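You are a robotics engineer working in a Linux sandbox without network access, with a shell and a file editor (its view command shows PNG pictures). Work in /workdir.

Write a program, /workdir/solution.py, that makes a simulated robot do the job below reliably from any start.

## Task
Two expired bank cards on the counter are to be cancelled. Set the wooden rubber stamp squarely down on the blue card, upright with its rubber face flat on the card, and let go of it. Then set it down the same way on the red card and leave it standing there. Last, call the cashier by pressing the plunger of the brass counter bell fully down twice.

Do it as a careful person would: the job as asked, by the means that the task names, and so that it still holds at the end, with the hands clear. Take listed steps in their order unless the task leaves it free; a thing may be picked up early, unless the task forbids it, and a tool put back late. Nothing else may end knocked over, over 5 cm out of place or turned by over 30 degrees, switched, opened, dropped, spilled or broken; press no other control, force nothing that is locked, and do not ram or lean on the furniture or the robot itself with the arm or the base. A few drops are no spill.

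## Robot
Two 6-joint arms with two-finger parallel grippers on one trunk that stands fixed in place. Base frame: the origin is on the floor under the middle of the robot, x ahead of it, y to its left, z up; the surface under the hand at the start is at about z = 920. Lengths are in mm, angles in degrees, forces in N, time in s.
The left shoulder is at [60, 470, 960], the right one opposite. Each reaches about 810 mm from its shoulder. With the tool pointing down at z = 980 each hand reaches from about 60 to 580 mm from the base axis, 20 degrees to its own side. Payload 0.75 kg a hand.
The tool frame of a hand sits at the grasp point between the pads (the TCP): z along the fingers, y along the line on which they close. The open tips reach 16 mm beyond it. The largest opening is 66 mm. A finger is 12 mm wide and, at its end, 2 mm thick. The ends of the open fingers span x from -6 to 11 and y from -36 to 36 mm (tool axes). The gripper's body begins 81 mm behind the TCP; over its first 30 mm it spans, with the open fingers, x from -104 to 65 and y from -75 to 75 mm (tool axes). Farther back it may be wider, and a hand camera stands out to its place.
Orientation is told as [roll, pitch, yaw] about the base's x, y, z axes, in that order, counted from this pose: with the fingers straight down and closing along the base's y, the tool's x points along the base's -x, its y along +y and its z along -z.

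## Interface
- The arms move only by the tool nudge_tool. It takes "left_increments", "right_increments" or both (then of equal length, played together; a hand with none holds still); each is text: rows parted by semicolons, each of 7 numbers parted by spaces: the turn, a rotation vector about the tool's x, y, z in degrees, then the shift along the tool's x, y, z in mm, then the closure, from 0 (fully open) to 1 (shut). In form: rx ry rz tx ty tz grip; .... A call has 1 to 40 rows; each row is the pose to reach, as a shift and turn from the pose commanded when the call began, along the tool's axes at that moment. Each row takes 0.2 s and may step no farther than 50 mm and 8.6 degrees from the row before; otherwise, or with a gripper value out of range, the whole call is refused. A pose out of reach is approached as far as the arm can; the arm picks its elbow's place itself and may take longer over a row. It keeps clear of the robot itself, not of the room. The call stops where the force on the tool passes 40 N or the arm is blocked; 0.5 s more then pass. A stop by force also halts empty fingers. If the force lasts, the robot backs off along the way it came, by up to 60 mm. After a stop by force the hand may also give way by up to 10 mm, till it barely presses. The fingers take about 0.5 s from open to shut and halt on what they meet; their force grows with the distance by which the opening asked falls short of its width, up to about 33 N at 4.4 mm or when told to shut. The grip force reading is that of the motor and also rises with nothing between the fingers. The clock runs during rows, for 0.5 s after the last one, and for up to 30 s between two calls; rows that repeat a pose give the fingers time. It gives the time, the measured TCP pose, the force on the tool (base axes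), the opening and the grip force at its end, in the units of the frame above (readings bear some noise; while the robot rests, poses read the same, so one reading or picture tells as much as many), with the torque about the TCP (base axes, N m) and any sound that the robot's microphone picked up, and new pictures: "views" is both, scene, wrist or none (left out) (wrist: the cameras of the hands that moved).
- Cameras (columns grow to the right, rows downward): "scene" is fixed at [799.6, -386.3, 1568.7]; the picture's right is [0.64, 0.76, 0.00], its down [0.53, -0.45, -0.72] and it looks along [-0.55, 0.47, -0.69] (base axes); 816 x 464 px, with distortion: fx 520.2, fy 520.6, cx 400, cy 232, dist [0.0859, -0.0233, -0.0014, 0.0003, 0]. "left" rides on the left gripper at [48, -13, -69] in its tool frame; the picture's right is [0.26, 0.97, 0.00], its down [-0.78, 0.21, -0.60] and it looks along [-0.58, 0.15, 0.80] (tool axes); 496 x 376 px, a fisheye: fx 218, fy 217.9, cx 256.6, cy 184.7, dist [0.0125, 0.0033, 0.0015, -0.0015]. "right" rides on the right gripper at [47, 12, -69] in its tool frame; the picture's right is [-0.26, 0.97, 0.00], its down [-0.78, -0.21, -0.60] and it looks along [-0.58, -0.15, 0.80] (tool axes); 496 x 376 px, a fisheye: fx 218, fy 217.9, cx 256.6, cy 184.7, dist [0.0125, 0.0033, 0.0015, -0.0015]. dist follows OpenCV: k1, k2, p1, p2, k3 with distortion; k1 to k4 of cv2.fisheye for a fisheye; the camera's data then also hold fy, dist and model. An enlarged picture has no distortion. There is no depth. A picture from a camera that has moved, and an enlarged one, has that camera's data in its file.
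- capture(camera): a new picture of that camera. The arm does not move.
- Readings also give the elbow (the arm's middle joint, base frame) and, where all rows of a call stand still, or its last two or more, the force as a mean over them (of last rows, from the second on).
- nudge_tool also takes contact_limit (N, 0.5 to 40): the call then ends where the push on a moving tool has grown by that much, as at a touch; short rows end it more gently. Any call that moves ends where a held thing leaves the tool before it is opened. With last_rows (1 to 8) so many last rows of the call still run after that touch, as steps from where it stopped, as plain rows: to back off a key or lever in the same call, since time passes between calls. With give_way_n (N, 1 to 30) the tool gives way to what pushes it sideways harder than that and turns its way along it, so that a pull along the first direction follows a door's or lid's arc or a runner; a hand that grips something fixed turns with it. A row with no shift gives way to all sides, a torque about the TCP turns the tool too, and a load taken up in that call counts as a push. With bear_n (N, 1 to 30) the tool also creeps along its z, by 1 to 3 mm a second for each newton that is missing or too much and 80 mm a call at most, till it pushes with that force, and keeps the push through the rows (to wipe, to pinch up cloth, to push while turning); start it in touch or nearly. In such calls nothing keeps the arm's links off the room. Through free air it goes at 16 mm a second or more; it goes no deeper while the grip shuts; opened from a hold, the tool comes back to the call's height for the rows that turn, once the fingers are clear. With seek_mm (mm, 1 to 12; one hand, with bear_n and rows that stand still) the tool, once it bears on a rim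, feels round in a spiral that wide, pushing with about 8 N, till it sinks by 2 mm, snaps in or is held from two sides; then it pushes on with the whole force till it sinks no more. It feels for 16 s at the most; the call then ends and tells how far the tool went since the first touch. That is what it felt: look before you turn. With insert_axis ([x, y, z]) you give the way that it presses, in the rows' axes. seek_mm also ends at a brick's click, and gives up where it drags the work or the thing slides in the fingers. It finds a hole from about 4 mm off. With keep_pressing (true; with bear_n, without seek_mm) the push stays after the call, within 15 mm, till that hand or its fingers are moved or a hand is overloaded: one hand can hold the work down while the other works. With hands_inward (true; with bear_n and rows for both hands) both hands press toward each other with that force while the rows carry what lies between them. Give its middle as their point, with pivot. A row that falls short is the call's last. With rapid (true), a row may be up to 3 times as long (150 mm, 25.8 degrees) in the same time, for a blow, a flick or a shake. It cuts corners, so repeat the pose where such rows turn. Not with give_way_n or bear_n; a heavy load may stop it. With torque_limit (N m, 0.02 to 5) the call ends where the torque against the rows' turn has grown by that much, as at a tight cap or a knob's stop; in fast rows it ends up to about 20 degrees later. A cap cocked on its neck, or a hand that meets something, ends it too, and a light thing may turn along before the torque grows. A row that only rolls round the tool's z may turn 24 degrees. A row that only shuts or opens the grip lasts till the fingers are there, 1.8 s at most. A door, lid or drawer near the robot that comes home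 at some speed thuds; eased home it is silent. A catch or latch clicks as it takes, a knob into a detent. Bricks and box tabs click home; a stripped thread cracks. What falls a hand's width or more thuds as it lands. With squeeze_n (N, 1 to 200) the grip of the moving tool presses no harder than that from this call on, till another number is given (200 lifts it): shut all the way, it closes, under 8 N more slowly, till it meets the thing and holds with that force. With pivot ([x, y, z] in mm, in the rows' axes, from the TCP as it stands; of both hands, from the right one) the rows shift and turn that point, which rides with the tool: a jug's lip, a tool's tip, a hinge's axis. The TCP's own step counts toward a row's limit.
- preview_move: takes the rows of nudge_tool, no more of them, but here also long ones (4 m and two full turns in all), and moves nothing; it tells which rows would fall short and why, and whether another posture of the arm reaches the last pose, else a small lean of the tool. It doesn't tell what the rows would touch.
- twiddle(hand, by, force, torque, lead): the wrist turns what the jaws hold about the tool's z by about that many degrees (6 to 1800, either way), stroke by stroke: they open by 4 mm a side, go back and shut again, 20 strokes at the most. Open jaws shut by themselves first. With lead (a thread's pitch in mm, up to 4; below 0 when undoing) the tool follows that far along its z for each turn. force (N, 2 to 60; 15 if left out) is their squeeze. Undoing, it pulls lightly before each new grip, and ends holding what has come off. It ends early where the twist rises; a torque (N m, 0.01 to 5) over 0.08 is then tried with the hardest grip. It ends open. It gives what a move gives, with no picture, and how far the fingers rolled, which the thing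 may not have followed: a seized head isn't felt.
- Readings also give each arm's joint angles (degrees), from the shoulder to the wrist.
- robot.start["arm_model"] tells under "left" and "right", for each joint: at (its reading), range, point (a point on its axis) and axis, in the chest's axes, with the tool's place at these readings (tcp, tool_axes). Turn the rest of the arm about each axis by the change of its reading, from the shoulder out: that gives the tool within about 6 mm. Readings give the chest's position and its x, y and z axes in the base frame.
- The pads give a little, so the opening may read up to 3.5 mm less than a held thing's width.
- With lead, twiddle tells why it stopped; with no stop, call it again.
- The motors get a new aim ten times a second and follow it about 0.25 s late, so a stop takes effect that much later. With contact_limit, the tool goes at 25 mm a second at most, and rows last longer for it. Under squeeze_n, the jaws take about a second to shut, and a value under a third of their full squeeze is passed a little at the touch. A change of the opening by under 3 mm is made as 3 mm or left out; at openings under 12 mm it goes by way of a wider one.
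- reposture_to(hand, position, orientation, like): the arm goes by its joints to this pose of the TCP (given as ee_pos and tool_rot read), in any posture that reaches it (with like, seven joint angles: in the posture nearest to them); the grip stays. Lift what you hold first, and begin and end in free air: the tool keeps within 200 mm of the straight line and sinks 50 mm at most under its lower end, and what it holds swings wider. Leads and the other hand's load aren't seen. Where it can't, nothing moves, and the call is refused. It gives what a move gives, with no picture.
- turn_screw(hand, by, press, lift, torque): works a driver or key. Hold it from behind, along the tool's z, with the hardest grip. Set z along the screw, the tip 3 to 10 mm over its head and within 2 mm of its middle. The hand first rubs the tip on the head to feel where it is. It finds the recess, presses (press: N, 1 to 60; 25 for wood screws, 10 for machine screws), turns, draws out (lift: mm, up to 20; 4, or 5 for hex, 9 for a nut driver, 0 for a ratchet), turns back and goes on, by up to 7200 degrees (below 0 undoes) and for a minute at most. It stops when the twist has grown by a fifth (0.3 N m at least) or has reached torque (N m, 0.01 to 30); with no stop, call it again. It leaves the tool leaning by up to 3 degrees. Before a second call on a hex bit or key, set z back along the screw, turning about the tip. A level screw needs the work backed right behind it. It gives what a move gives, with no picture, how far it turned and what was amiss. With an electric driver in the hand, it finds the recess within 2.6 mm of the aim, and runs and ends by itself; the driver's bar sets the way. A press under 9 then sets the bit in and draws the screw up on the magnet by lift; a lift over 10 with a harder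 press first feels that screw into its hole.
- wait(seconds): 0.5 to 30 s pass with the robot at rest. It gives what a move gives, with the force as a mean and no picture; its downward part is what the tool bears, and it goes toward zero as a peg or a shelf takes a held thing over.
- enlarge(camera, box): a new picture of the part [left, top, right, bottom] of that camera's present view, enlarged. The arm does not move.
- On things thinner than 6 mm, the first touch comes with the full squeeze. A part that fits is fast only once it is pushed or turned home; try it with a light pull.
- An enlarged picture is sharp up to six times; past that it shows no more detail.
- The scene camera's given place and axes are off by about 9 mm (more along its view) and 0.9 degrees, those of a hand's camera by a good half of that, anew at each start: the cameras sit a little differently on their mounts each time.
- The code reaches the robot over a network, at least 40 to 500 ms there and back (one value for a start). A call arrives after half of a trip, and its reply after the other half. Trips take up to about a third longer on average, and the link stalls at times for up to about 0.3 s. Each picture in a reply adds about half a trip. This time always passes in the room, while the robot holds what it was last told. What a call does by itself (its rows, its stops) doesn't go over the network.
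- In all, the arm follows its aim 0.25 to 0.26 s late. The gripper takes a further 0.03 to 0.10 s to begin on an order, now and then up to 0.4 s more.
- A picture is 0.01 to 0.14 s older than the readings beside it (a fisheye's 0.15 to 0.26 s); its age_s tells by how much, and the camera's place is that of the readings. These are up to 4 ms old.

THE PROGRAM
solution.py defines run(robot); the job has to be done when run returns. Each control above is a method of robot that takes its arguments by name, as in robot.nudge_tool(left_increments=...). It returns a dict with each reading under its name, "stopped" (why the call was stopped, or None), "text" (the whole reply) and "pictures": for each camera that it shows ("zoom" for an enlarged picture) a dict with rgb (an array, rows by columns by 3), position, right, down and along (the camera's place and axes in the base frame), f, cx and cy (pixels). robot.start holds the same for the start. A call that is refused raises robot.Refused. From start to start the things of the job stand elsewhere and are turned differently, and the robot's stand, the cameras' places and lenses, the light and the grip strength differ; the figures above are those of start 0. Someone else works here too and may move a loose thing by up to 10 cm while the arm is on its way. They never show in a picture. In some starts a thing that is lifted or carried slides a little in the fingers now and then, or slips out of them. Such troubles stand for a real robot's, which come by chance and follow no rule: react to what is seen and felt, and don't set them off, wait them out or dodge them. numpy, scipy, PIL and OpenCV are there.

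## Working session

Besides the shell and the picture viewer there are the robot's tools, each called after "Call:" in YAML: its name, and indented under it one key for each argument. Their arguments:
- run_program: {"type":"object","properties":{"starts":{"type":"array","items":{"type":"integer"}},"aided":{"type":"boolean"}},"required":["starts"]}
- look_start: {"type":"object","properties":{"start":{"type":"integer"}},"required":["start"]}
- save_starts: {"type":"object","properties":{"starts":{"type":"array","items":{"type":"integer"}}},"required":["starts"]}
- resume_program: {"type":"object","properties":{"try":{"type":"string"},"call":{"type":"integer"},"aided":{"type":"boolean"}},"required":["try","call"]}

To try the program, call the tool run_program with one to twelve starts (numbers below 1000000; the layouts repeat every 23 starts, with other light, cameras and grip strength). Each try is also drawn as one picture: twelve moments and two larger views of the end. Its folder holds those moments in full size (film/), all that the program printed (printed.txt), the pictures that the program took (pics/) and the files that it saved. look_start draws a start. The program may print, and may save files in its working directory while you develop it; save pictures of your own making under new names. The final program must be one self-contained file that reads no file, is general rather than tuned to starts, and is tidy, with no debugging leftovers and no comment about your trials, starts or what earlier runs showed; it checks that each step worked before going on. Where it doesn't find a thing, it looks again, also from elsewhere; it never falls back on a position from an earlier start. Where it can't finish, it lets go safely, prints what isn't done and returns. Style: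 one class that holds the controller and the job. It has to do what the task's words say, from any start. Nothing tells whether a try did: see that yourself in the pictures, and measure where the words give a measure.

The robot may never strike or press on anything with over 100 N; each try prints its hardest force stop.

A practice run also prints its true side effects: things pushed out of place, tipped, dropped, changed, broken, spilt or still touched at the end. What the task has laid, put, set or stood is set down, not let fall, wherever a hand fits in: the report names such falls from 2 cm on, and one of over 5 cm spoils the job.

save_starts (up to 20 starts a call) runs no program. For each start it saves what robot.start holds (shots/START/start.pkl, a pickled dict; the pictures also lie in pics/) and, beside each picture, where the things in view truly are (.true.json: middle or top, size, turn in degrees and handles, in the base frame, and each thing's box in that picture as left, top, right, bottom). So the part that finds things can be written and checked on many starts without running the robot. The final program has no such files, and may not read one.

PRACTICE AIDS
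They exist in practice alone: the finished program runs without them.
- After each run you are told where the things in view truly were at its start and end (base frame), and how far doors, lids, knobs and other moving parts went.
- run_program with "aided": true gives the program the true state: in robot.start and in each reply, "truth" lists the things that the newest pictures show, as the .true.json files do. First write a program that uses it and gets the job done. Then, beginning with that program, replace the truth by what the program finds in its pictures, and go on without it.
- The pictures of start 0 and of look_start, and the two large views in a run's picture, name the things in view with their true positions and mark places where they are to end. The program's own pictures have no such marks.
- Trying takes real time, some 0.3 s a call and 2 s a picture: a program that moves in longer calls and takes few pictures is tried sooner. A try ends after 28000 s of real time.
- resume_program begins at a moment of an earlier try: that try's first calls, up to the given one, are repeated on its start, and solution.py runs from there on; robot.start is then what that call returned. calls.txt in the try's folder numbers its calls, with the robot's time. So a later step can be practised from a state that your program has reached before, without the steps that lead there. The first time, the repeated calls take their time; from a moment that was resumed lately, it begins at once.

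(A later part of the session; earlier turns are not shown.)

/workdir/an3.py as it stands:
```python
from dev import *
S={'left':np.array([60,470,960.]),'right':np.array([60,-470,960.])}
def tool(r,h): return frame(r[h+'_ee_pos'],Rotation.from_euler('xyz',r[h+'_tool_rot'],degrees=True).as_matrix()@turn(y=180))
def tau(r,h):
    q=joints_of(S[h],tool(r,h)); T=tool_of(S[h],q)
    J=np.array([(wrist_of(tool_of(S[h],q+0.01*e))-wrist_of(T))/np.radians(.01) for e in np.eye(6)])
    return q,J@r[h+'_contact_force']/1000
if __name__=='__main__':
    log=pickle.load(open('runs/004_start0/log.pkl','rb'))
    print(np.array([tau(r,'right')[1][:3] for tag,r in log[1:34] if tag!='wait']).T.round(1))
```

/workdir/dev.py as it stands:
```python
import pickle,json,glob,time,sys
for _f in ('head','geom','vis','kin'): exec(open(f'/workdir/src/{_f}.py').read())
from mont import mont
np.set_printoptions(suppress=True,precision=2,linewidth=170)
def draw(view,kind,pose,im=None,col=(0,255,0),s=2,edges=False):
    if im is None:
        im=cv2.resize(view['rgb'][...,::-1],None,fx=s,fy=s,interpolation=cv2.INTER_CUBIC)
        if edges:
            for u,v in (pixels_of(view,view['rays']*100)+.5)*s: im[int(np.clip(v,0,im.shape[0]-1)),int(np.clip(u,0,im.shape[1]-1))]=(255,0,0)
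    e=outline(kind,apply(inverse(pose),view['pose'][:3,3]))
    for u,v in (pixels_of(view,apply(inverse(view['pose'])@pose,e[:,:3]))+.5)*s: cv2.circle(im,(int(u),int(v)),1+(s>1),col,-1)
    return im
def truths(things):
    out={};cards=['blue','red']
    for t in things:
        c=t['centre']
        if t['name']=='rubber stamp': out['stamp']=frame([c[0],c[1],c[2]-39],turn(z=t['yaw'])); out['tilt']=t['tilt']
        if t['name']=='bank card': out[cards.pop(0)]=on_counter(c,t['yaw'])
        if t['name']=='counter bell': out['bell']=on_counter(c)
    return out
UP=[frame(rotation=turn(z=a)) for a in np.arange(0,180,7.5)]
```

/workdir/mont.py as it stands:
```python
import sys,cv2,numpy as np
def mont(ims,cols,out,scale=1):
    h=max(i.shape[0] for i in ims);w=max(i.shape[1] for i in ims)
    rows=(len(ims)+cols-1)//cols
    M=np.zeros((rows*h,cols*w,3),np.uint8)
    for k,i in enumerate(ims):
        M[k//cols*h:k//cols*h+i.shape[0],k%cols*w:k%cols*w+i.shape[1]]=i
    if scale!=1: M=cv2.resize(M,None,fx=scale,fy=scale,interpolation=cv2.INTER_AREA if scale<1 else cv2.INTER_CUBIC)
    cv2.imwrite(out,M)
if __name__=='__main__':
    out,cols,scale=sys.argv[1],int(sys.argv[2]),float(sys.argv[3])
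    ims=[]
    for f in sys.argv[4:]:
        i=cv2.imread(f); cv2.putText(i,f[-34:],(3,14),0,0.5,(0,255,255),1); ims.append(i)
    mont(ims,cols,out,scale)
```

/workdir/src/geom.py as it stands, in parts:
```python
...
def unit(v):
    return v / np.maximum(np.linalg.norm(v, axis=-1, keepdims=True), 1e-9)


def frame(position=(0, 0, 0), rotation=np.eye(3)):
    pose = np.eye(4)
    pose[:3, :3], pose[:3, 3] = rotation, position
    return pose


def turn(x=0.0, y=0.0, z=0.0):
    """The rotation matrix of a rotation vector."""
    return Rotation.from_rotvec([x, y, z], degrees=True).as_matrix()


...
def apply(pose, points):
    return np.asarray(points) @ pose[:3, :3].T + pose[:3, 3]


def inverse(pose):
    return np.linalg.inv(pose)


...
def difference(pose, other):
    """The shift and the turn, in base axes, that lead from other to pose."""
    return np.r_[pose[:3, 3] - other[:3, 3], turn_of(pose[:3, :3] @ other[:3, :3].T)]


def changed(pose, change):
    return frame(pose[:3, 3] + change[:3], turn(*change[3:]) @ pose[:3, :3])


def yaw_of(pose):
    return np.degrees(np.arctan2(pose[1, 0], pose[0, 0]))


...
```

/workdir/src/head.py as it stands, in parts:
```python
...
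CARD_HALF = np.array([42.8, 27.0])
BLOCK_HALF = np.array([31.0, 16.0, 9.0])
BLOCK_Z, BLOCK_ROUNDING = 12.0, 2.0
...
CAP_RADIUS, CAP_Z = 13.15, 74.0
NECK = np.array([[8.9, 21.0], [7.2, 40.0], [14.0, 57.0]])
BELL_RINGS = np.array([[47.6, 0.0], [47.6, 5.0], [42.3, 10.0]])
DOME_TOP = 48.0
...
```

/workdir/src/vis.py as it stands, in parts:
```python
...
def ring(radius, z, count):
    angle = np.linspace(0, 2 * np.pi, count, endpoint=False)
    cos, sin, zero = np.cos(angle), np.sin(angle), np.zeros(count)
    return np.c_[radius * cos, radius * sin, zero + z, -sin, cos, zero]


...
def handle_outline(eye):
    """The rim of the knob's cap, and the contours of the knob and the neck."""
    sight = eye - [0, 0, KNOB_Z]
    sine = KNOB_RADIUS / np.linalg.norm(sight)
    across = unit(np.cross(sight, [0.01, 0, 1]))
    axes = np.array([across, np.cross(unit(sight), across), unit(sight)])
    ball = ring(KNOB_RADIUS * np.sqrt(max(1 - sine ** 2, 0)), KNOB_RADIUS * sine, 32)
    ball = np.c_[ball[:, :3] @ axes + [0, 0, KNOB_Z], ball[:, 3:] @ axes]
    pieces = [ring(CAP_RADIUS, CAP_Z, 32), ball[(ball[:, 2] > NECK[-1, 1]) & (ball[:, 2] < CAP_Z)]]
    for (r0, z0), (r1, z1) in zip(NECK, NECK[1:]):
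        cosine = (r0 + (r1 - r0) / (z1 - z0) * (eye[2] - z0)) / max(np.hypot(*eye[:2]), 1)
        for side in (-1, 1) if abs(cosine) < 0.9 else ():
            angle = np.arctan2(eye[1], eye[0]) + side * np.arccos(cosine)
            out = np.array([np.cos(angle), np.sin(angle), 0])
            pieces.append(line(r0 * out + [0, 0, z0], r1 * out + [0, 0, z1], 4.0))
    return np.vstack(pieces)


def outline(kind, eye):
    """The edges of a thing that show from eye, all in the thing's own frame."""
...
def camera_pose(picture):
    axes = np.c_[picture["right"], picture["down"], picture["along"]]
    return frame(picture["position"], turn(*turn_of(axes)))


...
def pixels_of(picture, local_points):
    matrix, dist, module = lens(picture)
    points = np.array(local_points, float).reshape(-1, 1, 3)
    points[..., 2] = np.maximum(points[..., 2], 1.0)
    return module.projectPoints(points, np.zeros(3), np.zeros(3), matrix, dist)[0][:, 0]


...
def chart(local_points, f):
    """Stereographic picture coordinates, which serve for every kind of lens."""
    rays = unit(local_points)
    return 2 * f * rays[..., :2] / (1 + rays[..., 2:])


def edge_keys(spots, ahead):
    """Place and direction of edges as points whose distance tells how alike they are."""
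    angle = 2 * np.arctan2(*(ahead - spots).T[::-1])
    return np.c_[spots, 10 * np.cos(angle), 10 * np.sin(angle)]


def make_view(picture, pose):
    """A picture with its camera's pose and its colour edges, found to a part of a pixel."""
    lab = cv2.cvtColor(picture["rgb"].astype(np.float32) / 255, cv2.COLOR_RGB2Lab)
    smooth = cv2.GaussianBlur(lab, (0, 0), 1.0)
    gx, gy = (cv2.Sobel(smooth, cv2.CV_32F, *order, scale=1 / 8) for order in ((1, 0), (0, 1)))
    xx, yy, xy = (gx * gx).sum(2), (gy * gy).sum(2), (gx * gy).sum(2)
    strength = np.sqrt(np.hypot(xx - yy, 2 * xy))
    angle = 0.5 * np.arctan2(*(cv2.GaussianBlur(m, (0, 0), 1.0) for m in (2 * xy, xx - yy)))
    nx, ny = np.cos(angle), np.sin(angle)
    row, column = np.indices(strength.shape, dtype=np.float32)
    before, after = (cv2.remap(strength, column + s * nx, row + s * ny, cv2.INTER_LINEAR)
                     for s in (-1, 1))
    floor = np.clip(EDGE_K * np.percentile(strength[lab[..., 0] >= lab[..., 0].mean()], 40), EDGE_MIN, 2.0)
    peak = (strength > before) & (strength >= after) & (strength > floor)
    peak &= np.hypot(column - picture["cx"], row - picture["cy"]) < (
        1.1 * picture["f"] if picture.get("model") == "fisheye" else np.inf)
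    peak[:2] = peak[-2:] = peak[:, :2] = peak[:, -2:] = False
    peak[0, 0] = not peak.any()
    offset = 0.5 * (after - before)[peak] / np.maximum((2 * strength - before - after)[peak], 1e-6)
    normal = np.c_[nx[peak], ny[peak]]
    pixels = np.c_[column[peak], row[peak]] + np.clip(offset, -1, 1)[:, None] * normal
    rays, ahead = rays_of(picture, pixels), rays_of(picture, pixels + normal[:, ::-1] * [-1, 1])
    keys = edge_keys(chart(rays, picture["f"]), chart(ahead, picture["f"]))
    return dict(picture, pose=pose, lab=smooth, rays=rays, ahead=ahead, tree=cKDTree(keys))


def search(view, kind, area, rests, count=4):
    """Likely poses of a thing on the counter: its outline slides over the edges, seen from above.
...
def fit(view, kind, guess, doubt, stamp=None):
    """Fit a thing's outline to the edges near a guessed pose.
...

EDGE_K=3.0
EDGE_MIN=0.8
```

View /workdir/v/a.png

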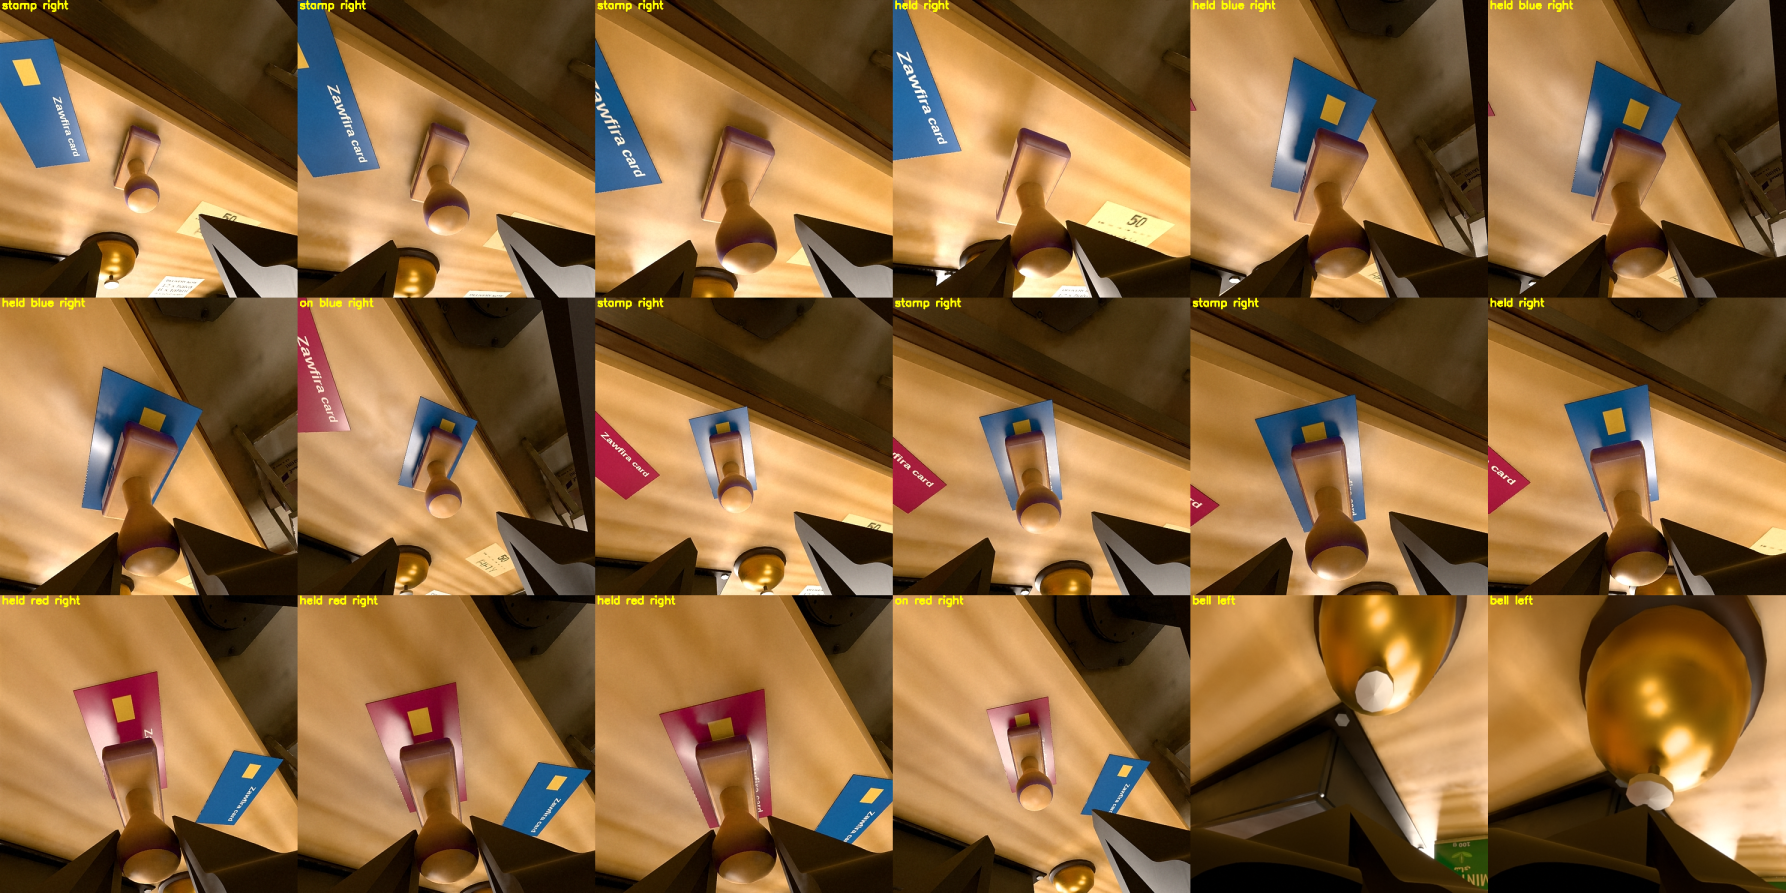

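```bash
cd /workdir && cat > an6.py <<'E'
from an3 import *
D=pickle.load(open('lag.pkl','rb'))
rows=[]
for d,tag,h,Q,q,t,F,M,e in D:
    if tag in('down','shut','open'): continue
    # last direction of each joint, and how far it went that way
    way=np.zeros(6);dist=np.zeros(6)
    for j in range(6):
        x=Q[:,j]; up=x[-1]-x[np.argmax(x[::-1]>x[-1]+.05)*-1 if (x>x[-1]+.05).any() else 0:].min(); dn=x[np.argmax(x[::-1]<x[-1]-.05)*-1 if (x<x[-1]-.05).any() else 0:].max()-x[-1]
        way[j]=1 if up>dn else -1; dist[j]=max(up,dn)
    rows.append((d,tag,h,q,Q[-1]-q,way,dist))
for j in range(6):
    R=[r for r in rows if r[6][j]>3.5]
    q=np.array([r[3] for r in R]);y=np.array([r[4][j] for r in R]);w=np.array([r[5][j] for r in R])
    c1=np.cos(np.radians(q[:,1]));c2=np.cos(np.radians(q[:,2]-q[:,1]));c3=np.cos(np.radians(q[:,2]-q[:,1]+q[:,4]))
    for name,X in (('const',np.c_[w*0+1,w]),('grav',np.c_[w*0+1,c1,c2,c3,w,w*c1,w*c2,w*c3])):
        co=np.linalg.lstsq(X,y,rcond=None)[0]; res=y-X@co
        print(j,name,len(y),co.round(2),'rms',res.std().round(2))
    if j in(1,2,4):
        for d in sorted({(r[0],r[2]) for r in R}):
            m=np.array([(r[0],r[2])==d for r in R])
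            if m.sum()>6: print('    ',d,[(res[m&(w==s)].mean().round(2).item(),res[m&(w==s)].std().round(2).item()) for s in(1,-1)])
E
python3 an6.py
```

```text
0 const 96 [-0.02 -0.  ] rms 0.34
0 grav 96 [ 0.66  0.01 -0.66 -0.11  0.81  0.33 -0.92  0.19] rms 0.3
1 const 141 [0.42 0.77] rms 0.53
1 grav 141 [ 0.1   1.14  0.21 -0.31  2.04  0.39 -1.18  0.14] rms 0.19
     ('5_start1', 'left') [(-0.0, 0.11), (-0.17, 0.35)]
     ('5_start2', 'left') [(0.04, 0.08), (-0.04, 0.24)]
     ('5_start3', 'right') [(0.05, 0.14), (-0.01, 0.09)]
     ('5_start6', 'right') [(-0.03, 0.09), (0.12, 0.15)]
     ('5_start9', 'left') [(-0.07, 0.14), (-0.01, 0.19)]
     ('5_start9', 'right') [(0.02, 0.16), (-0.28, 0.06)]
     ('_start10', 'right') [(-0.08, 0.15), (-0.04, 0.08)]
     ('_start12', 'right') [(0.01, 0.1), (-0.03, 0.19)]
     ('_start15', 'right') [(0.1, 0.2), (-0.02, 0.2)]
     ('_start21', 'right') [(0.06, 0.12), (0.22, 0.19)]
2 const 153 [0.3  0.51] rms 0.41
2 grav 153 [ 12.15   0.09 -11.99  -0.3   -0.31  -0.04   0.8   -0.22] rms 0.34
     ('5_start1', 'left') [(-0.09, 0.41), (-0.43, 0.5)]
     ('5_start1', 'right') [(0.05, 0.02), (-0.03, 0.21)]
     ('5_start2', 'left') [(0.04, 0.39), (0.05, 0.26)]
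     ('5_start2', 'right') [(-0.14, 0.31), (-0.2, 0.15)]
     ('5_start3', 'right') [(0.06, 0.22), (-0.24, 0.33)]
     ('5_start6', 'right') [(-0.03, 0.12), (0.08, 0.3)]
     ('5_start9', 'left') [(-0.05, 0.33), (-0.25, 0.27)]
     ('5_start9', 'right') [(-0.09, 0.32), (0.03, 0.51)]
     ('_start10', 'right') [(-0.1, 0.21), (0.0, 0.52)]
     ('_start12', 'right') [(-0.05, 0.13), (0.04, 0.34)]
     ('_start15', 'right') [(-0.07, 0.48), (0.17, 0.31)]
     ('_start21', 'right') [(-0.04, 0.24), (0.05, 0.18)]
3 const 48 [0.02 0.2 ] rms 0.23
3 grav 48 [-3.17  0.15  3.43 -0.71 -2.18 -0.01  2.37  0.12] rms 0.22
4 const 173 [-0.81  0.27] rms 0.31
4 grav 173 [-0.7   0.03 -0.12  0.02  3.84  0.08 -3.51 -0.44] rms 0.29
     ('5_start1', 'left') [(0.13, 0.21), (0.01, 0.32)]
     ('5_start1', 'right') [(-0.06, 0.24), (-0.03, 0.13)]
     ('5_start2', 'left') [(-0.23, 0.03), (-0.08, 0.31)]
     ('5_start2', 'right') [(-0.11, 0.15), (0.14, 0.3)]
     ('5_start3', 'right') [(0.09, 0.2), (0.07, 0.26)]
     ('5_start6', 'right') [(-0.07, 0.11), (0.02, 0.24)]
     ('5_start9', 'left') [(0.15, 0.12), (-0.01, 0.28)]
     ('5_start9', 'right') [(-0.27, 0.22), (0.18, 0.29)]
     ('_start10', 'right') [(-0.08, 0.29), (0.14, 0.28)]
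     ('_start12', 'right') [(0.18, 0.29), (0.08, 0.36)]
     ('_start15', 'right') [(0.0, 0.21), (0.06, 0.41)]
     ('_start21', 'right') [(0.12, 0.08), (0.02, 0.34)]
5 const 89 [-0.    0.15] rms 0.39
5 grav 89 [-0.8  -0.04  0.88 -0.29 -2.4   0.18  2.62 -0.09] rms 0.38
```

```bash
cd /workdir && cat > ds.py <<'E'
from an3 import *
def load(pattern='runs/005_*'):
    out=[]
    for d in sorted(glob.glob(pattern)):
        log=pickle.load(open(d+'/log.pkl','rb'))
        for k,(tag,h,r) in enumerate(log):
            for name,p in r.get('pictures',{}).items():
                out.append(dict(d=d.split('start')[1],k=k,tag=tag,h=h,name=name,p=p,r=r))
    return out
E
cat > an5.py <<'E'
from ds import *
D=load()
ims=[x['p']['rgb'][:,178:638,::-1] for x in D if x['h']=='scene' and x['tag']=='stamp']
ims=[cv2.resize(i[60:400,60:400],None,fx=1.5,fy=1.5,interpolation=cv2.INTER_CUBIC) for i in ims]
mont(ims[:8],4,'v/a.png',0.9)
E
python3 an5.py
```

```text
(no output)
```

View /workdir/v/a.png

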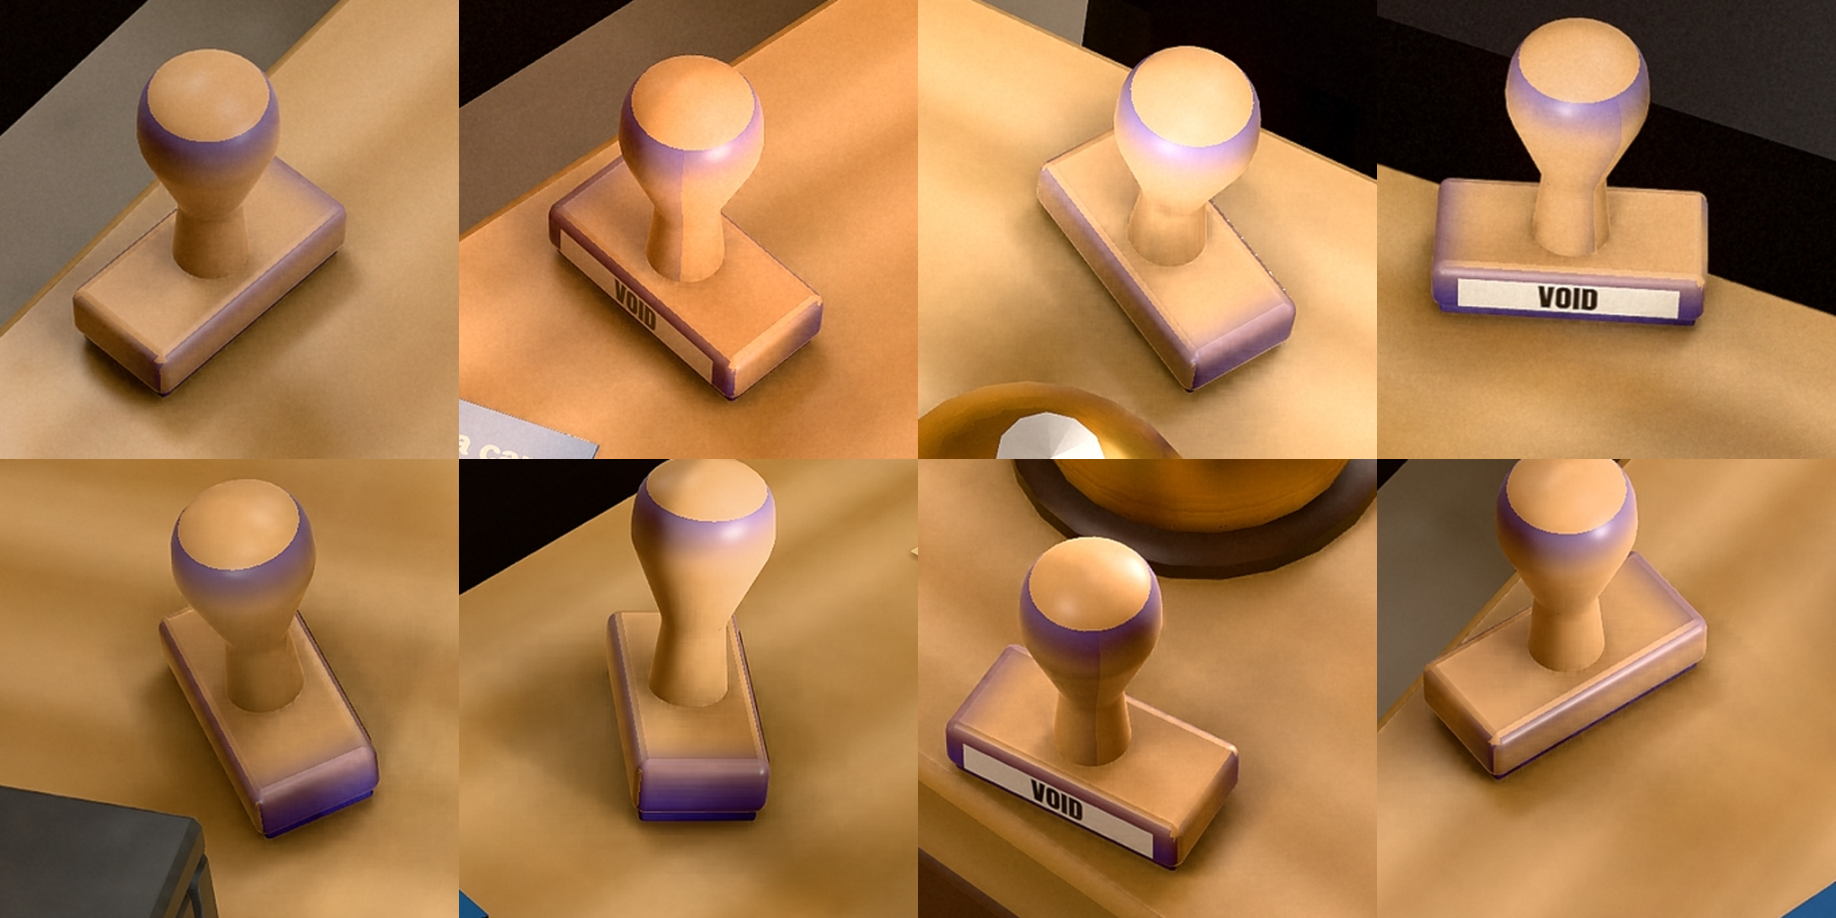

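```bash
cd /workdir && python3 - <<'E'
import re
s=open('src/vis.py').read()
old=s[s.index("    before, after = (cv2.remap"):s.index("    peak &= np.hypot(column")]
new='''    before, after, *flanks = (cv2.remap(strength, column + s * nx, row + s * ny, cv2.INTER_LINEAR)
                              for s in (-1, 1, -3, 3))
    grain = cv2.blur(np.minimum(np.abs(strength - cv2.medianBlur(strength, 5)), 0.6), (25, 25))
    peak = (strength > before) & (strength >= after)
    peak &= strength - np.minimum(*flanks) > np.maximum(EDGE_K * grain, EDGE_MIN)
'''
s=s.replace(old,new).replace("EDGE_K=3.0","EDGE_K=6.0").replace("EDGE_MIN=0.8","EDGE_MIN=0.6")
open('src/vis.py','w').write(s)
E
cat > an5.py <<'E'
from ds import *
D=load()
X=[x for x in D if x['h']!='scene' and x['name']=='zoom' and x['tag']!='bell']
rng=np.random.default_rng(int(sys.argv[1])); ims=[]
for i in rng.choice(len(X),6,replace=False):
    x=X[i];p=x['p'];v=make_view(p,camera_pose(p)); im=p['rgb'][...,::-1].copy(); ims.append(im.copy())
    for u,w in np.rint(pixels_of(v,v['rays']*100)).astype(int): im[w,u]=(0,255,0)
    ims.append(im)
mont(ims,4,'v/a.png',0.95)
E
python3 an5.py 0
```

```text
(no output)
```

View /workdir/v/a.png

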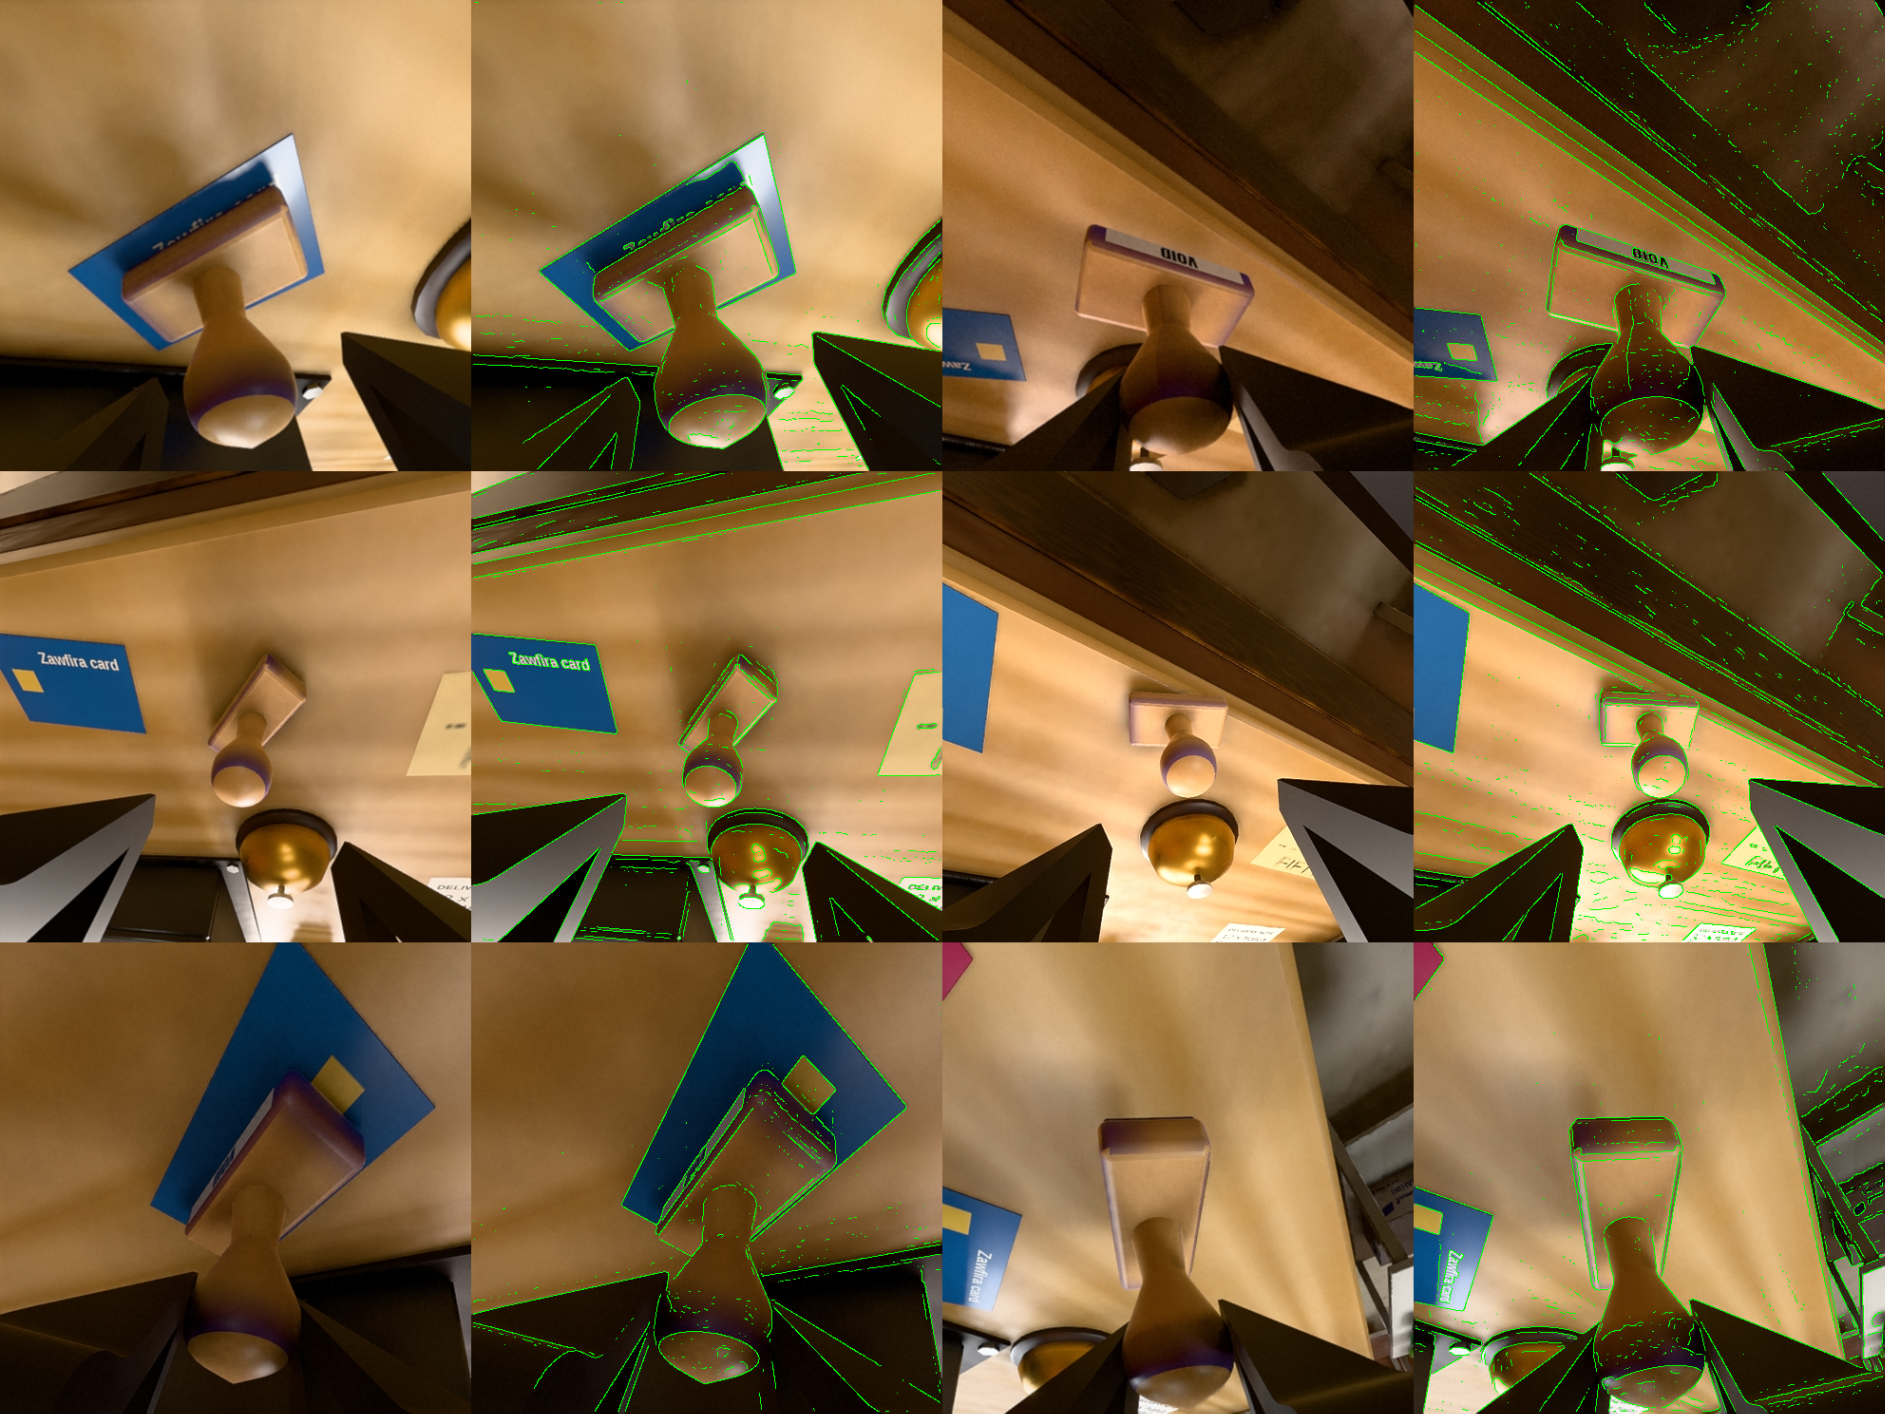

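```bash
cd /workdir && python3 - <<'E'
s=open('src/vis.py').read()
s=s.replace('''    pieces = [ring(CAP_RADIUS, CAP_Z, 32), ball[(ball[:, 2] > NECK[-1, 1]) & (ball[:, 2] < CAP_Z)]]''','''    pieces = [ring(CAP_RADIUS, CAP_Z, 32), ring(*NECK[0], 16),
              ball[(ball[:, 2] > NECK[-1, 1]) & (ball[:, 2] < CAP_Z)]]''')
open('src/vis.py','w').write(s)
E
cat > cal.py <<'E'
from ds import *
import dev
D=load()
X=[x for x in D if x['name']=='zoom' and (x['tag']=='stamp' or x['tag'].startswith('on '))]
print(len(X))
def setp(p):
    dev.BLOCK_HALF=np.array([31,p[0],(p[2]-p[1])/2]); dev.BLOCK_Z=(p[1]+p[2])/2; dev.BLOCK_ROUNDING=p[3]
    dev.KNOB_RADIUS,dev.KNOB_Z,dev.CAP_RADIUS,dev.CAP_Z=p[4:8]
    dev.NECK=np.array([[p[8],p[2]],[p[9],p[10]],[p[11],57]])
p=np.array([16,3,21,2,16,65,13.15,74,8.9,7.2,40,14.])
names='by z0 z1 round KR KZ CR CZ n0 n1 nz1 n2'.split()
setp(p)
for x in X:
    v=x['v']=make_view(x['p'],camera_pose(x['p'])); T=x['r']['true']['stamp']
    c=search(v,'stamp',T[:2,3]+np.array([[-30],[30]]),[frame(rotation=turn(z=yaw_of(T)+a)) for a in(-5,0,5)],3)
    x['doubt']=[15,15,15,1,1,8] if x['h']=='scene' else [10,10,10,4,4,10]
    res=[fit(v,'stamp',g,x['doubt'])+(g,) for g in c]; x['P'],x['q'],x['g']=max(res,key=lambda r:r[1].sum())
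def resid(v,P,pp):
    setp(pp); e=outline('stamp',apply(inverse(P),v['pose'][:3,3])); M=inverse(v['pose'])@P
    return chart(apply(M,e[:,:3]),v['f']),chart(apply(M,e[:,:3]+.1*e[:,3:6]),v['f'])
for it in range(14):
    H=np.eye(len(p))*1.0; H[1,1]=1e6; b=np.zeros(len(p)); w0=max(3*0.8**it,0.7)
    for x in X:
        v,P=x['v'],x['P']; s,a=resid(v,P,p); keys=edge_keys(s,a); ap=v['tree'].data[v['tree'].query(keys)[1]]-keys
        n=unit(a-s)[:,::-1]*[-1,1]; m=(ap[:,:2]*n).sum(1); w=((np.hypot(*ap[:,2:].T)<7)&(np.hypot(*ap[:,:2].T)<np.abs(m)+2))/(1+(m/w0)**2)**2
        try:
            Jp=np.array([((resid(v,changed(P,1e-3*e),p)[0]-s)*n).sum(1)/1e-3 for e in np.eye(6)]).T
            Js=np.array([((resid(v,P,p+1e-3*e)[0]-s)*n).sum(1)/1e-3 for e in np.eye(len(p))]).T
        except ValueError: continue
        A=Jp.T*w@Jp+np.diag(1/np.square(x['doubt'])); B=Jp.T*w@Js
        H+=Js.T*w@Js-B.T@np.linalg.solve(A,B); b+=Js.T*w@m-B.T@np.linalg.solve(A,Jp.T*w@m)
    p=p+1.6*np.linalg.solve(H,b); setp(p)
    for x in X:
        r=[fit(x['v'],'stamp',g,x['doubt']) for g in (x['P'],x['g'])]; x['P'],x['q']=max(r,key=lambda r:r[1].sum())
    print(it,p,np.mean([x['q'] for x in X],0))
print(names)
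for grp in('scene','w'):
    Y=[x for x in X if (x['h']=='scene')==(grp=='scene')]; E=np.array([difference(x['P'],x['r']['true']['stamp']) for x in Y]); print(grp,E.mean(0),E.std(0),np.percentile([x['q'] for x in Y],[0,5,50],axis=0))
X.sort(key=lambda x:x['q'].sum())
ims=[]
for x in X[:3]+X[40::12][:5]:
    im=draw(x['v'],'stamp',x['P']); u,w=(pixels_of(x['v'],apply(inverse(x['v']['pose'])@x['P'],[[0,0,45]]))[0]*2).astype(int)
    im=cv2.copyMakeBorder(im,300,300,300,300,0); ims.append(im[w:w+600,u+60:u+540])
mont(ims,4,'v/a.png',1)
E
time python3 cal.py
```

```text
90
0 [15.93  3.   20.66  2.28 16.04 65.38 13.32 74.65  8.83  6.87 38.85 14.13] [0.52 0.64]
1 [15.61  3.   19.73  2.04 16.1  65.01 13.31 74.35  8.83  6.9  38.32 14.32] [0.6  0.66]
2 [15.26  3.   18.7   1.82 16.08 64.45 13.27 73.8   8.83  6.93 37.71 14.53] [0.71 0.69]
3 [15.13  3.   17.8   2.16 15.99 63.54 13.19 72.82  8.79  6.88 36.81 14.77] [0.8  0.71]
4 [15.1   3.   17.68  2.46 15.94 63.44 13.15 72.61  8.77  6.86 36.71 14.79] [0.82 0.71]
5 [15.08  3.   17.61  2.51 15.92 63.37 13.11 72.56  8.77  6.84 36.63 14.77] [0.83 0.72]
6 [15.07  3.   17.52  2.54 15.91 63.28 13.11 72.46  8.77  6.84 36.5  14.79] [0.83 0.71]
7 [15.07  3.   17.47  2.62 15.9  63.19 13.09 72.35  8.77  6.82 36.41 14.81] [0.83 0.71]
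8 [15.08  3.   17.36  2.65 15.91 63.02 13.11 72.17  8.76  6.83 36.27 14.88] [0.83 0.71]
9 [15.08  3.   17.21  2.74 15.89 62.79 13.11 71.9   8.75  6.82 36.07 14.97] [0.83 0.72]
10 [15.09  3.   17.04  2.88 15.86 62.55 13.09 71.62  8.73  6.8  35.83 15.04] [0.83 0.72]
11 [15.11  3.   16.95  2.92 15.85 62.45 13.08 71.5   8.72  6.8  35.74 15.08] [0.83 0.72]
12 [15.12  3.   16.91  2.97 15.84 62.38 13.08 71.41  8.71  6.8  35.69 15.1 ] [0.83 0.72]
13 [15.12  3.   16.88  2.98 15.82 62.35 13.08 71.36  8.71  6.8  35.63 15.12] [0.83 0.72]
['by', 'z0', 'z1', 'round', 'KR', 'KZ', 'CR', 'CZ', 'n0', 'n1', 'nz1', 'n2']
scene [-5.45  0.01  4.8   0.25  0.58 -0.17] [8.46 7.02 4.68 0.64 0.58 0.33] [[0.65 0.81]
 [0.76 0.81]
 [0.94 0.89]]
w [ 0.86 -3.47 -2.76 -1.07 -1.17  0.88] [7.51 7.56 5.69 1.91 2.34 2.85] [[0.37 0.09]
 [0.54 0.17]
 [0.85 0.76]]
real	1m34.433s
user	1m33.676s
sys	0m0.905s
```

View /workdir/v/a.png

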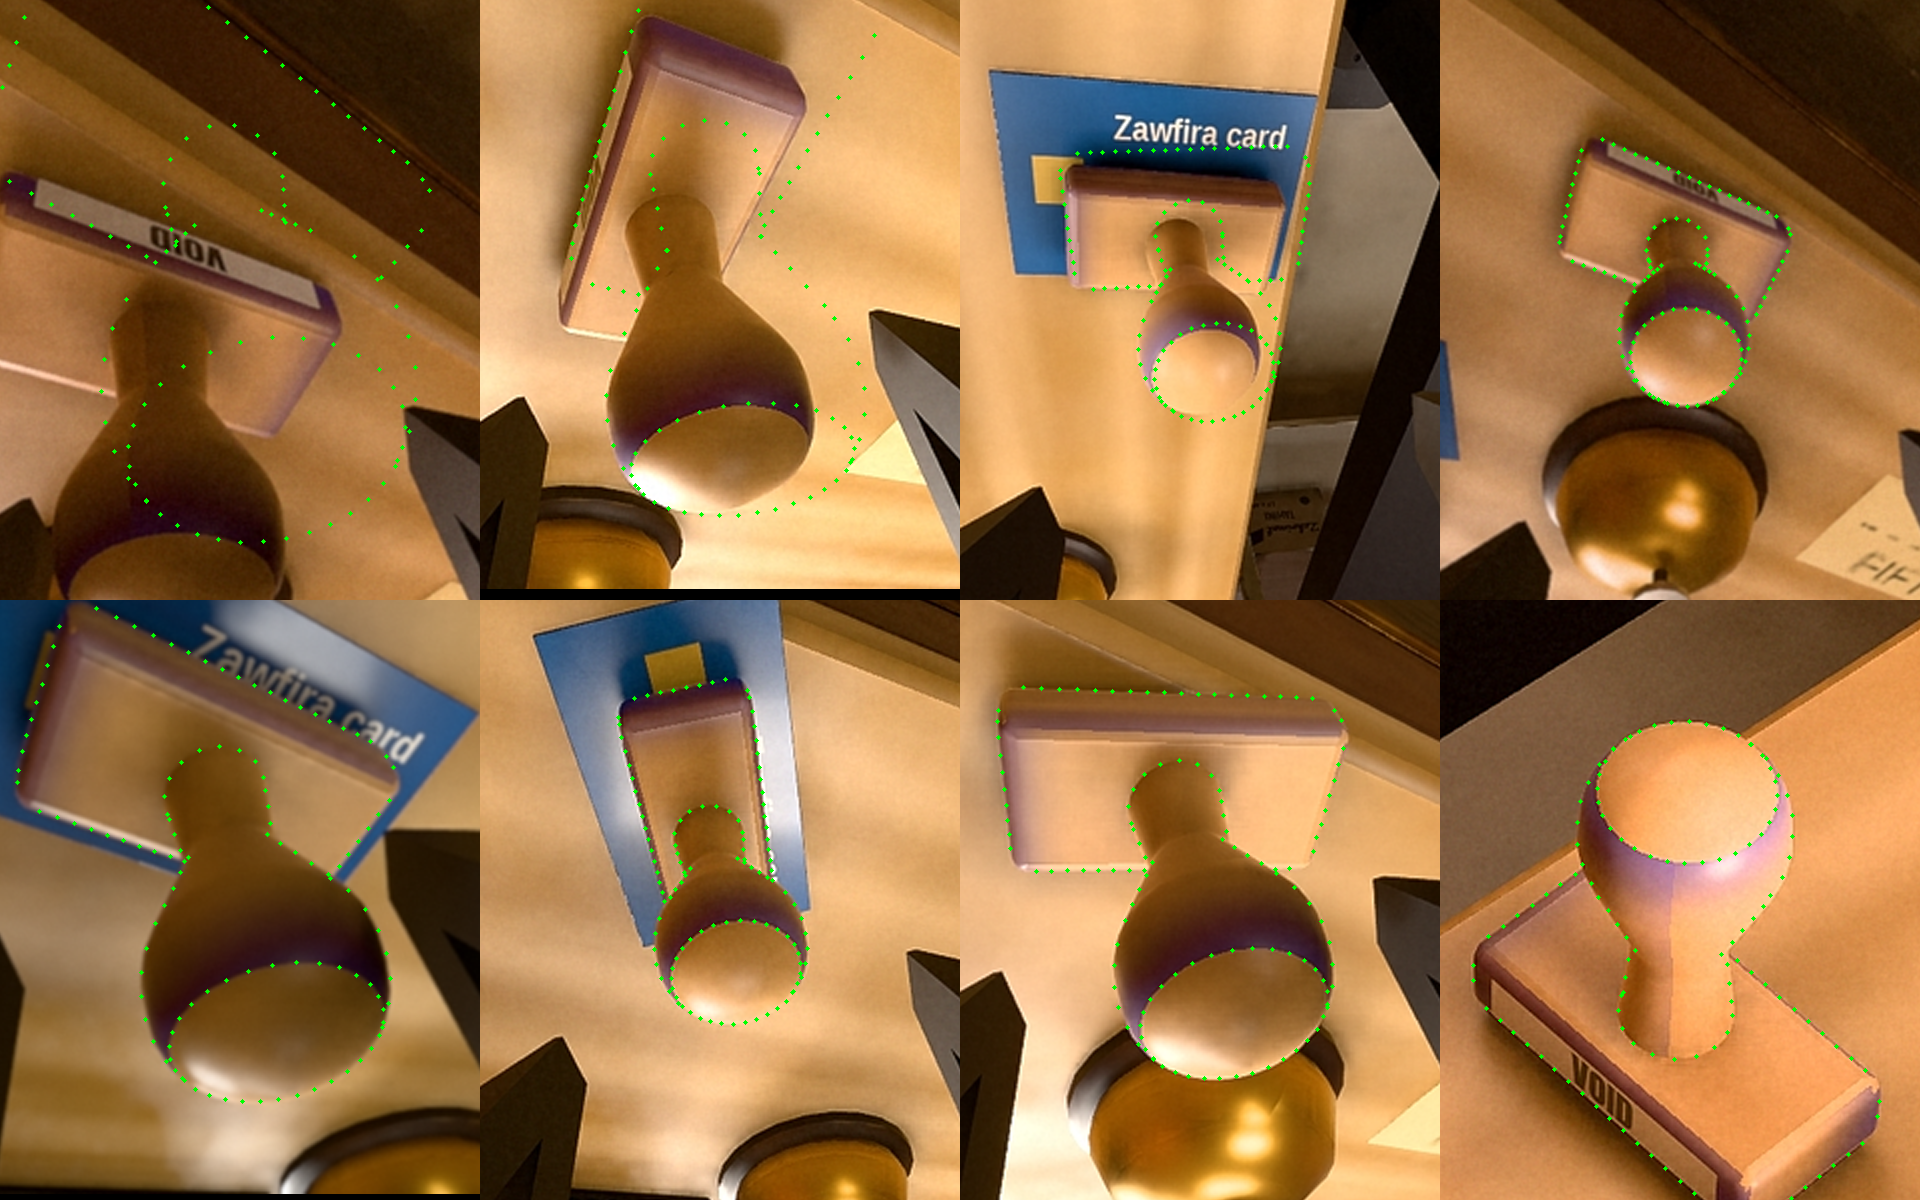

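```bash
cd /workdir && python3 - <<'E'
s=open('src/head.py').read()
a=s.index("BLOCK_HALF =");b=s.index("BELL_RINGS")
s=s[:a]+'''BLOCK_HALF = np.array([31.0, 15.1, 7.0])
BLOCK_Z, BLOCK_ROUNDING = 10.0, 2.9
KNOB_RADIUS, KNOB_Z = 15.85, 62.5
CAP_RADIUS, CAP_Z = 13.1, 71.5
NECK = np.array([[8.7, 17.0], [6.8, 35.8], [15.05, 57.0]])
'''+s[b:]
open('src/head.py','w').write(s)
E
cat > an5.py <<'E'
from ds import *
D=load()
ims=[]
for d,h,tag in (('9','left','stamp'),('10','right','stamp'),('3','left','bell'),('12','right','on red')):
    x=[x for x in D if x['d']==d and x['h']==h and x['tag']==tag and x['name']==h][0]
    im=(255*(x['p']['rgb'][...,::-1]/255.)**.6).astype(np.uint8); im=cv2.resize(im,None,fx=2,fy=2,interpolation=cv2.INTER_CUBIC)
    g=x['r'][h+'_finger_gap']/2
    P=[(a,s*g,z) for a in(-6,6) for s in(-1,1) for z in(16,0)]
    for u,v in (pixels_of(x['p'],apply(inverse(camera_pose(x['p']))@tool(x['r'],h),P))+.5)*2: cv2.circle(im,(int(u),int(v)),2,(0,255,0),-1)
    ims.append(im)
mont(ims,2,'v/a.png',0.95)
E
python3 an5.py
```

```text
(no output)
```

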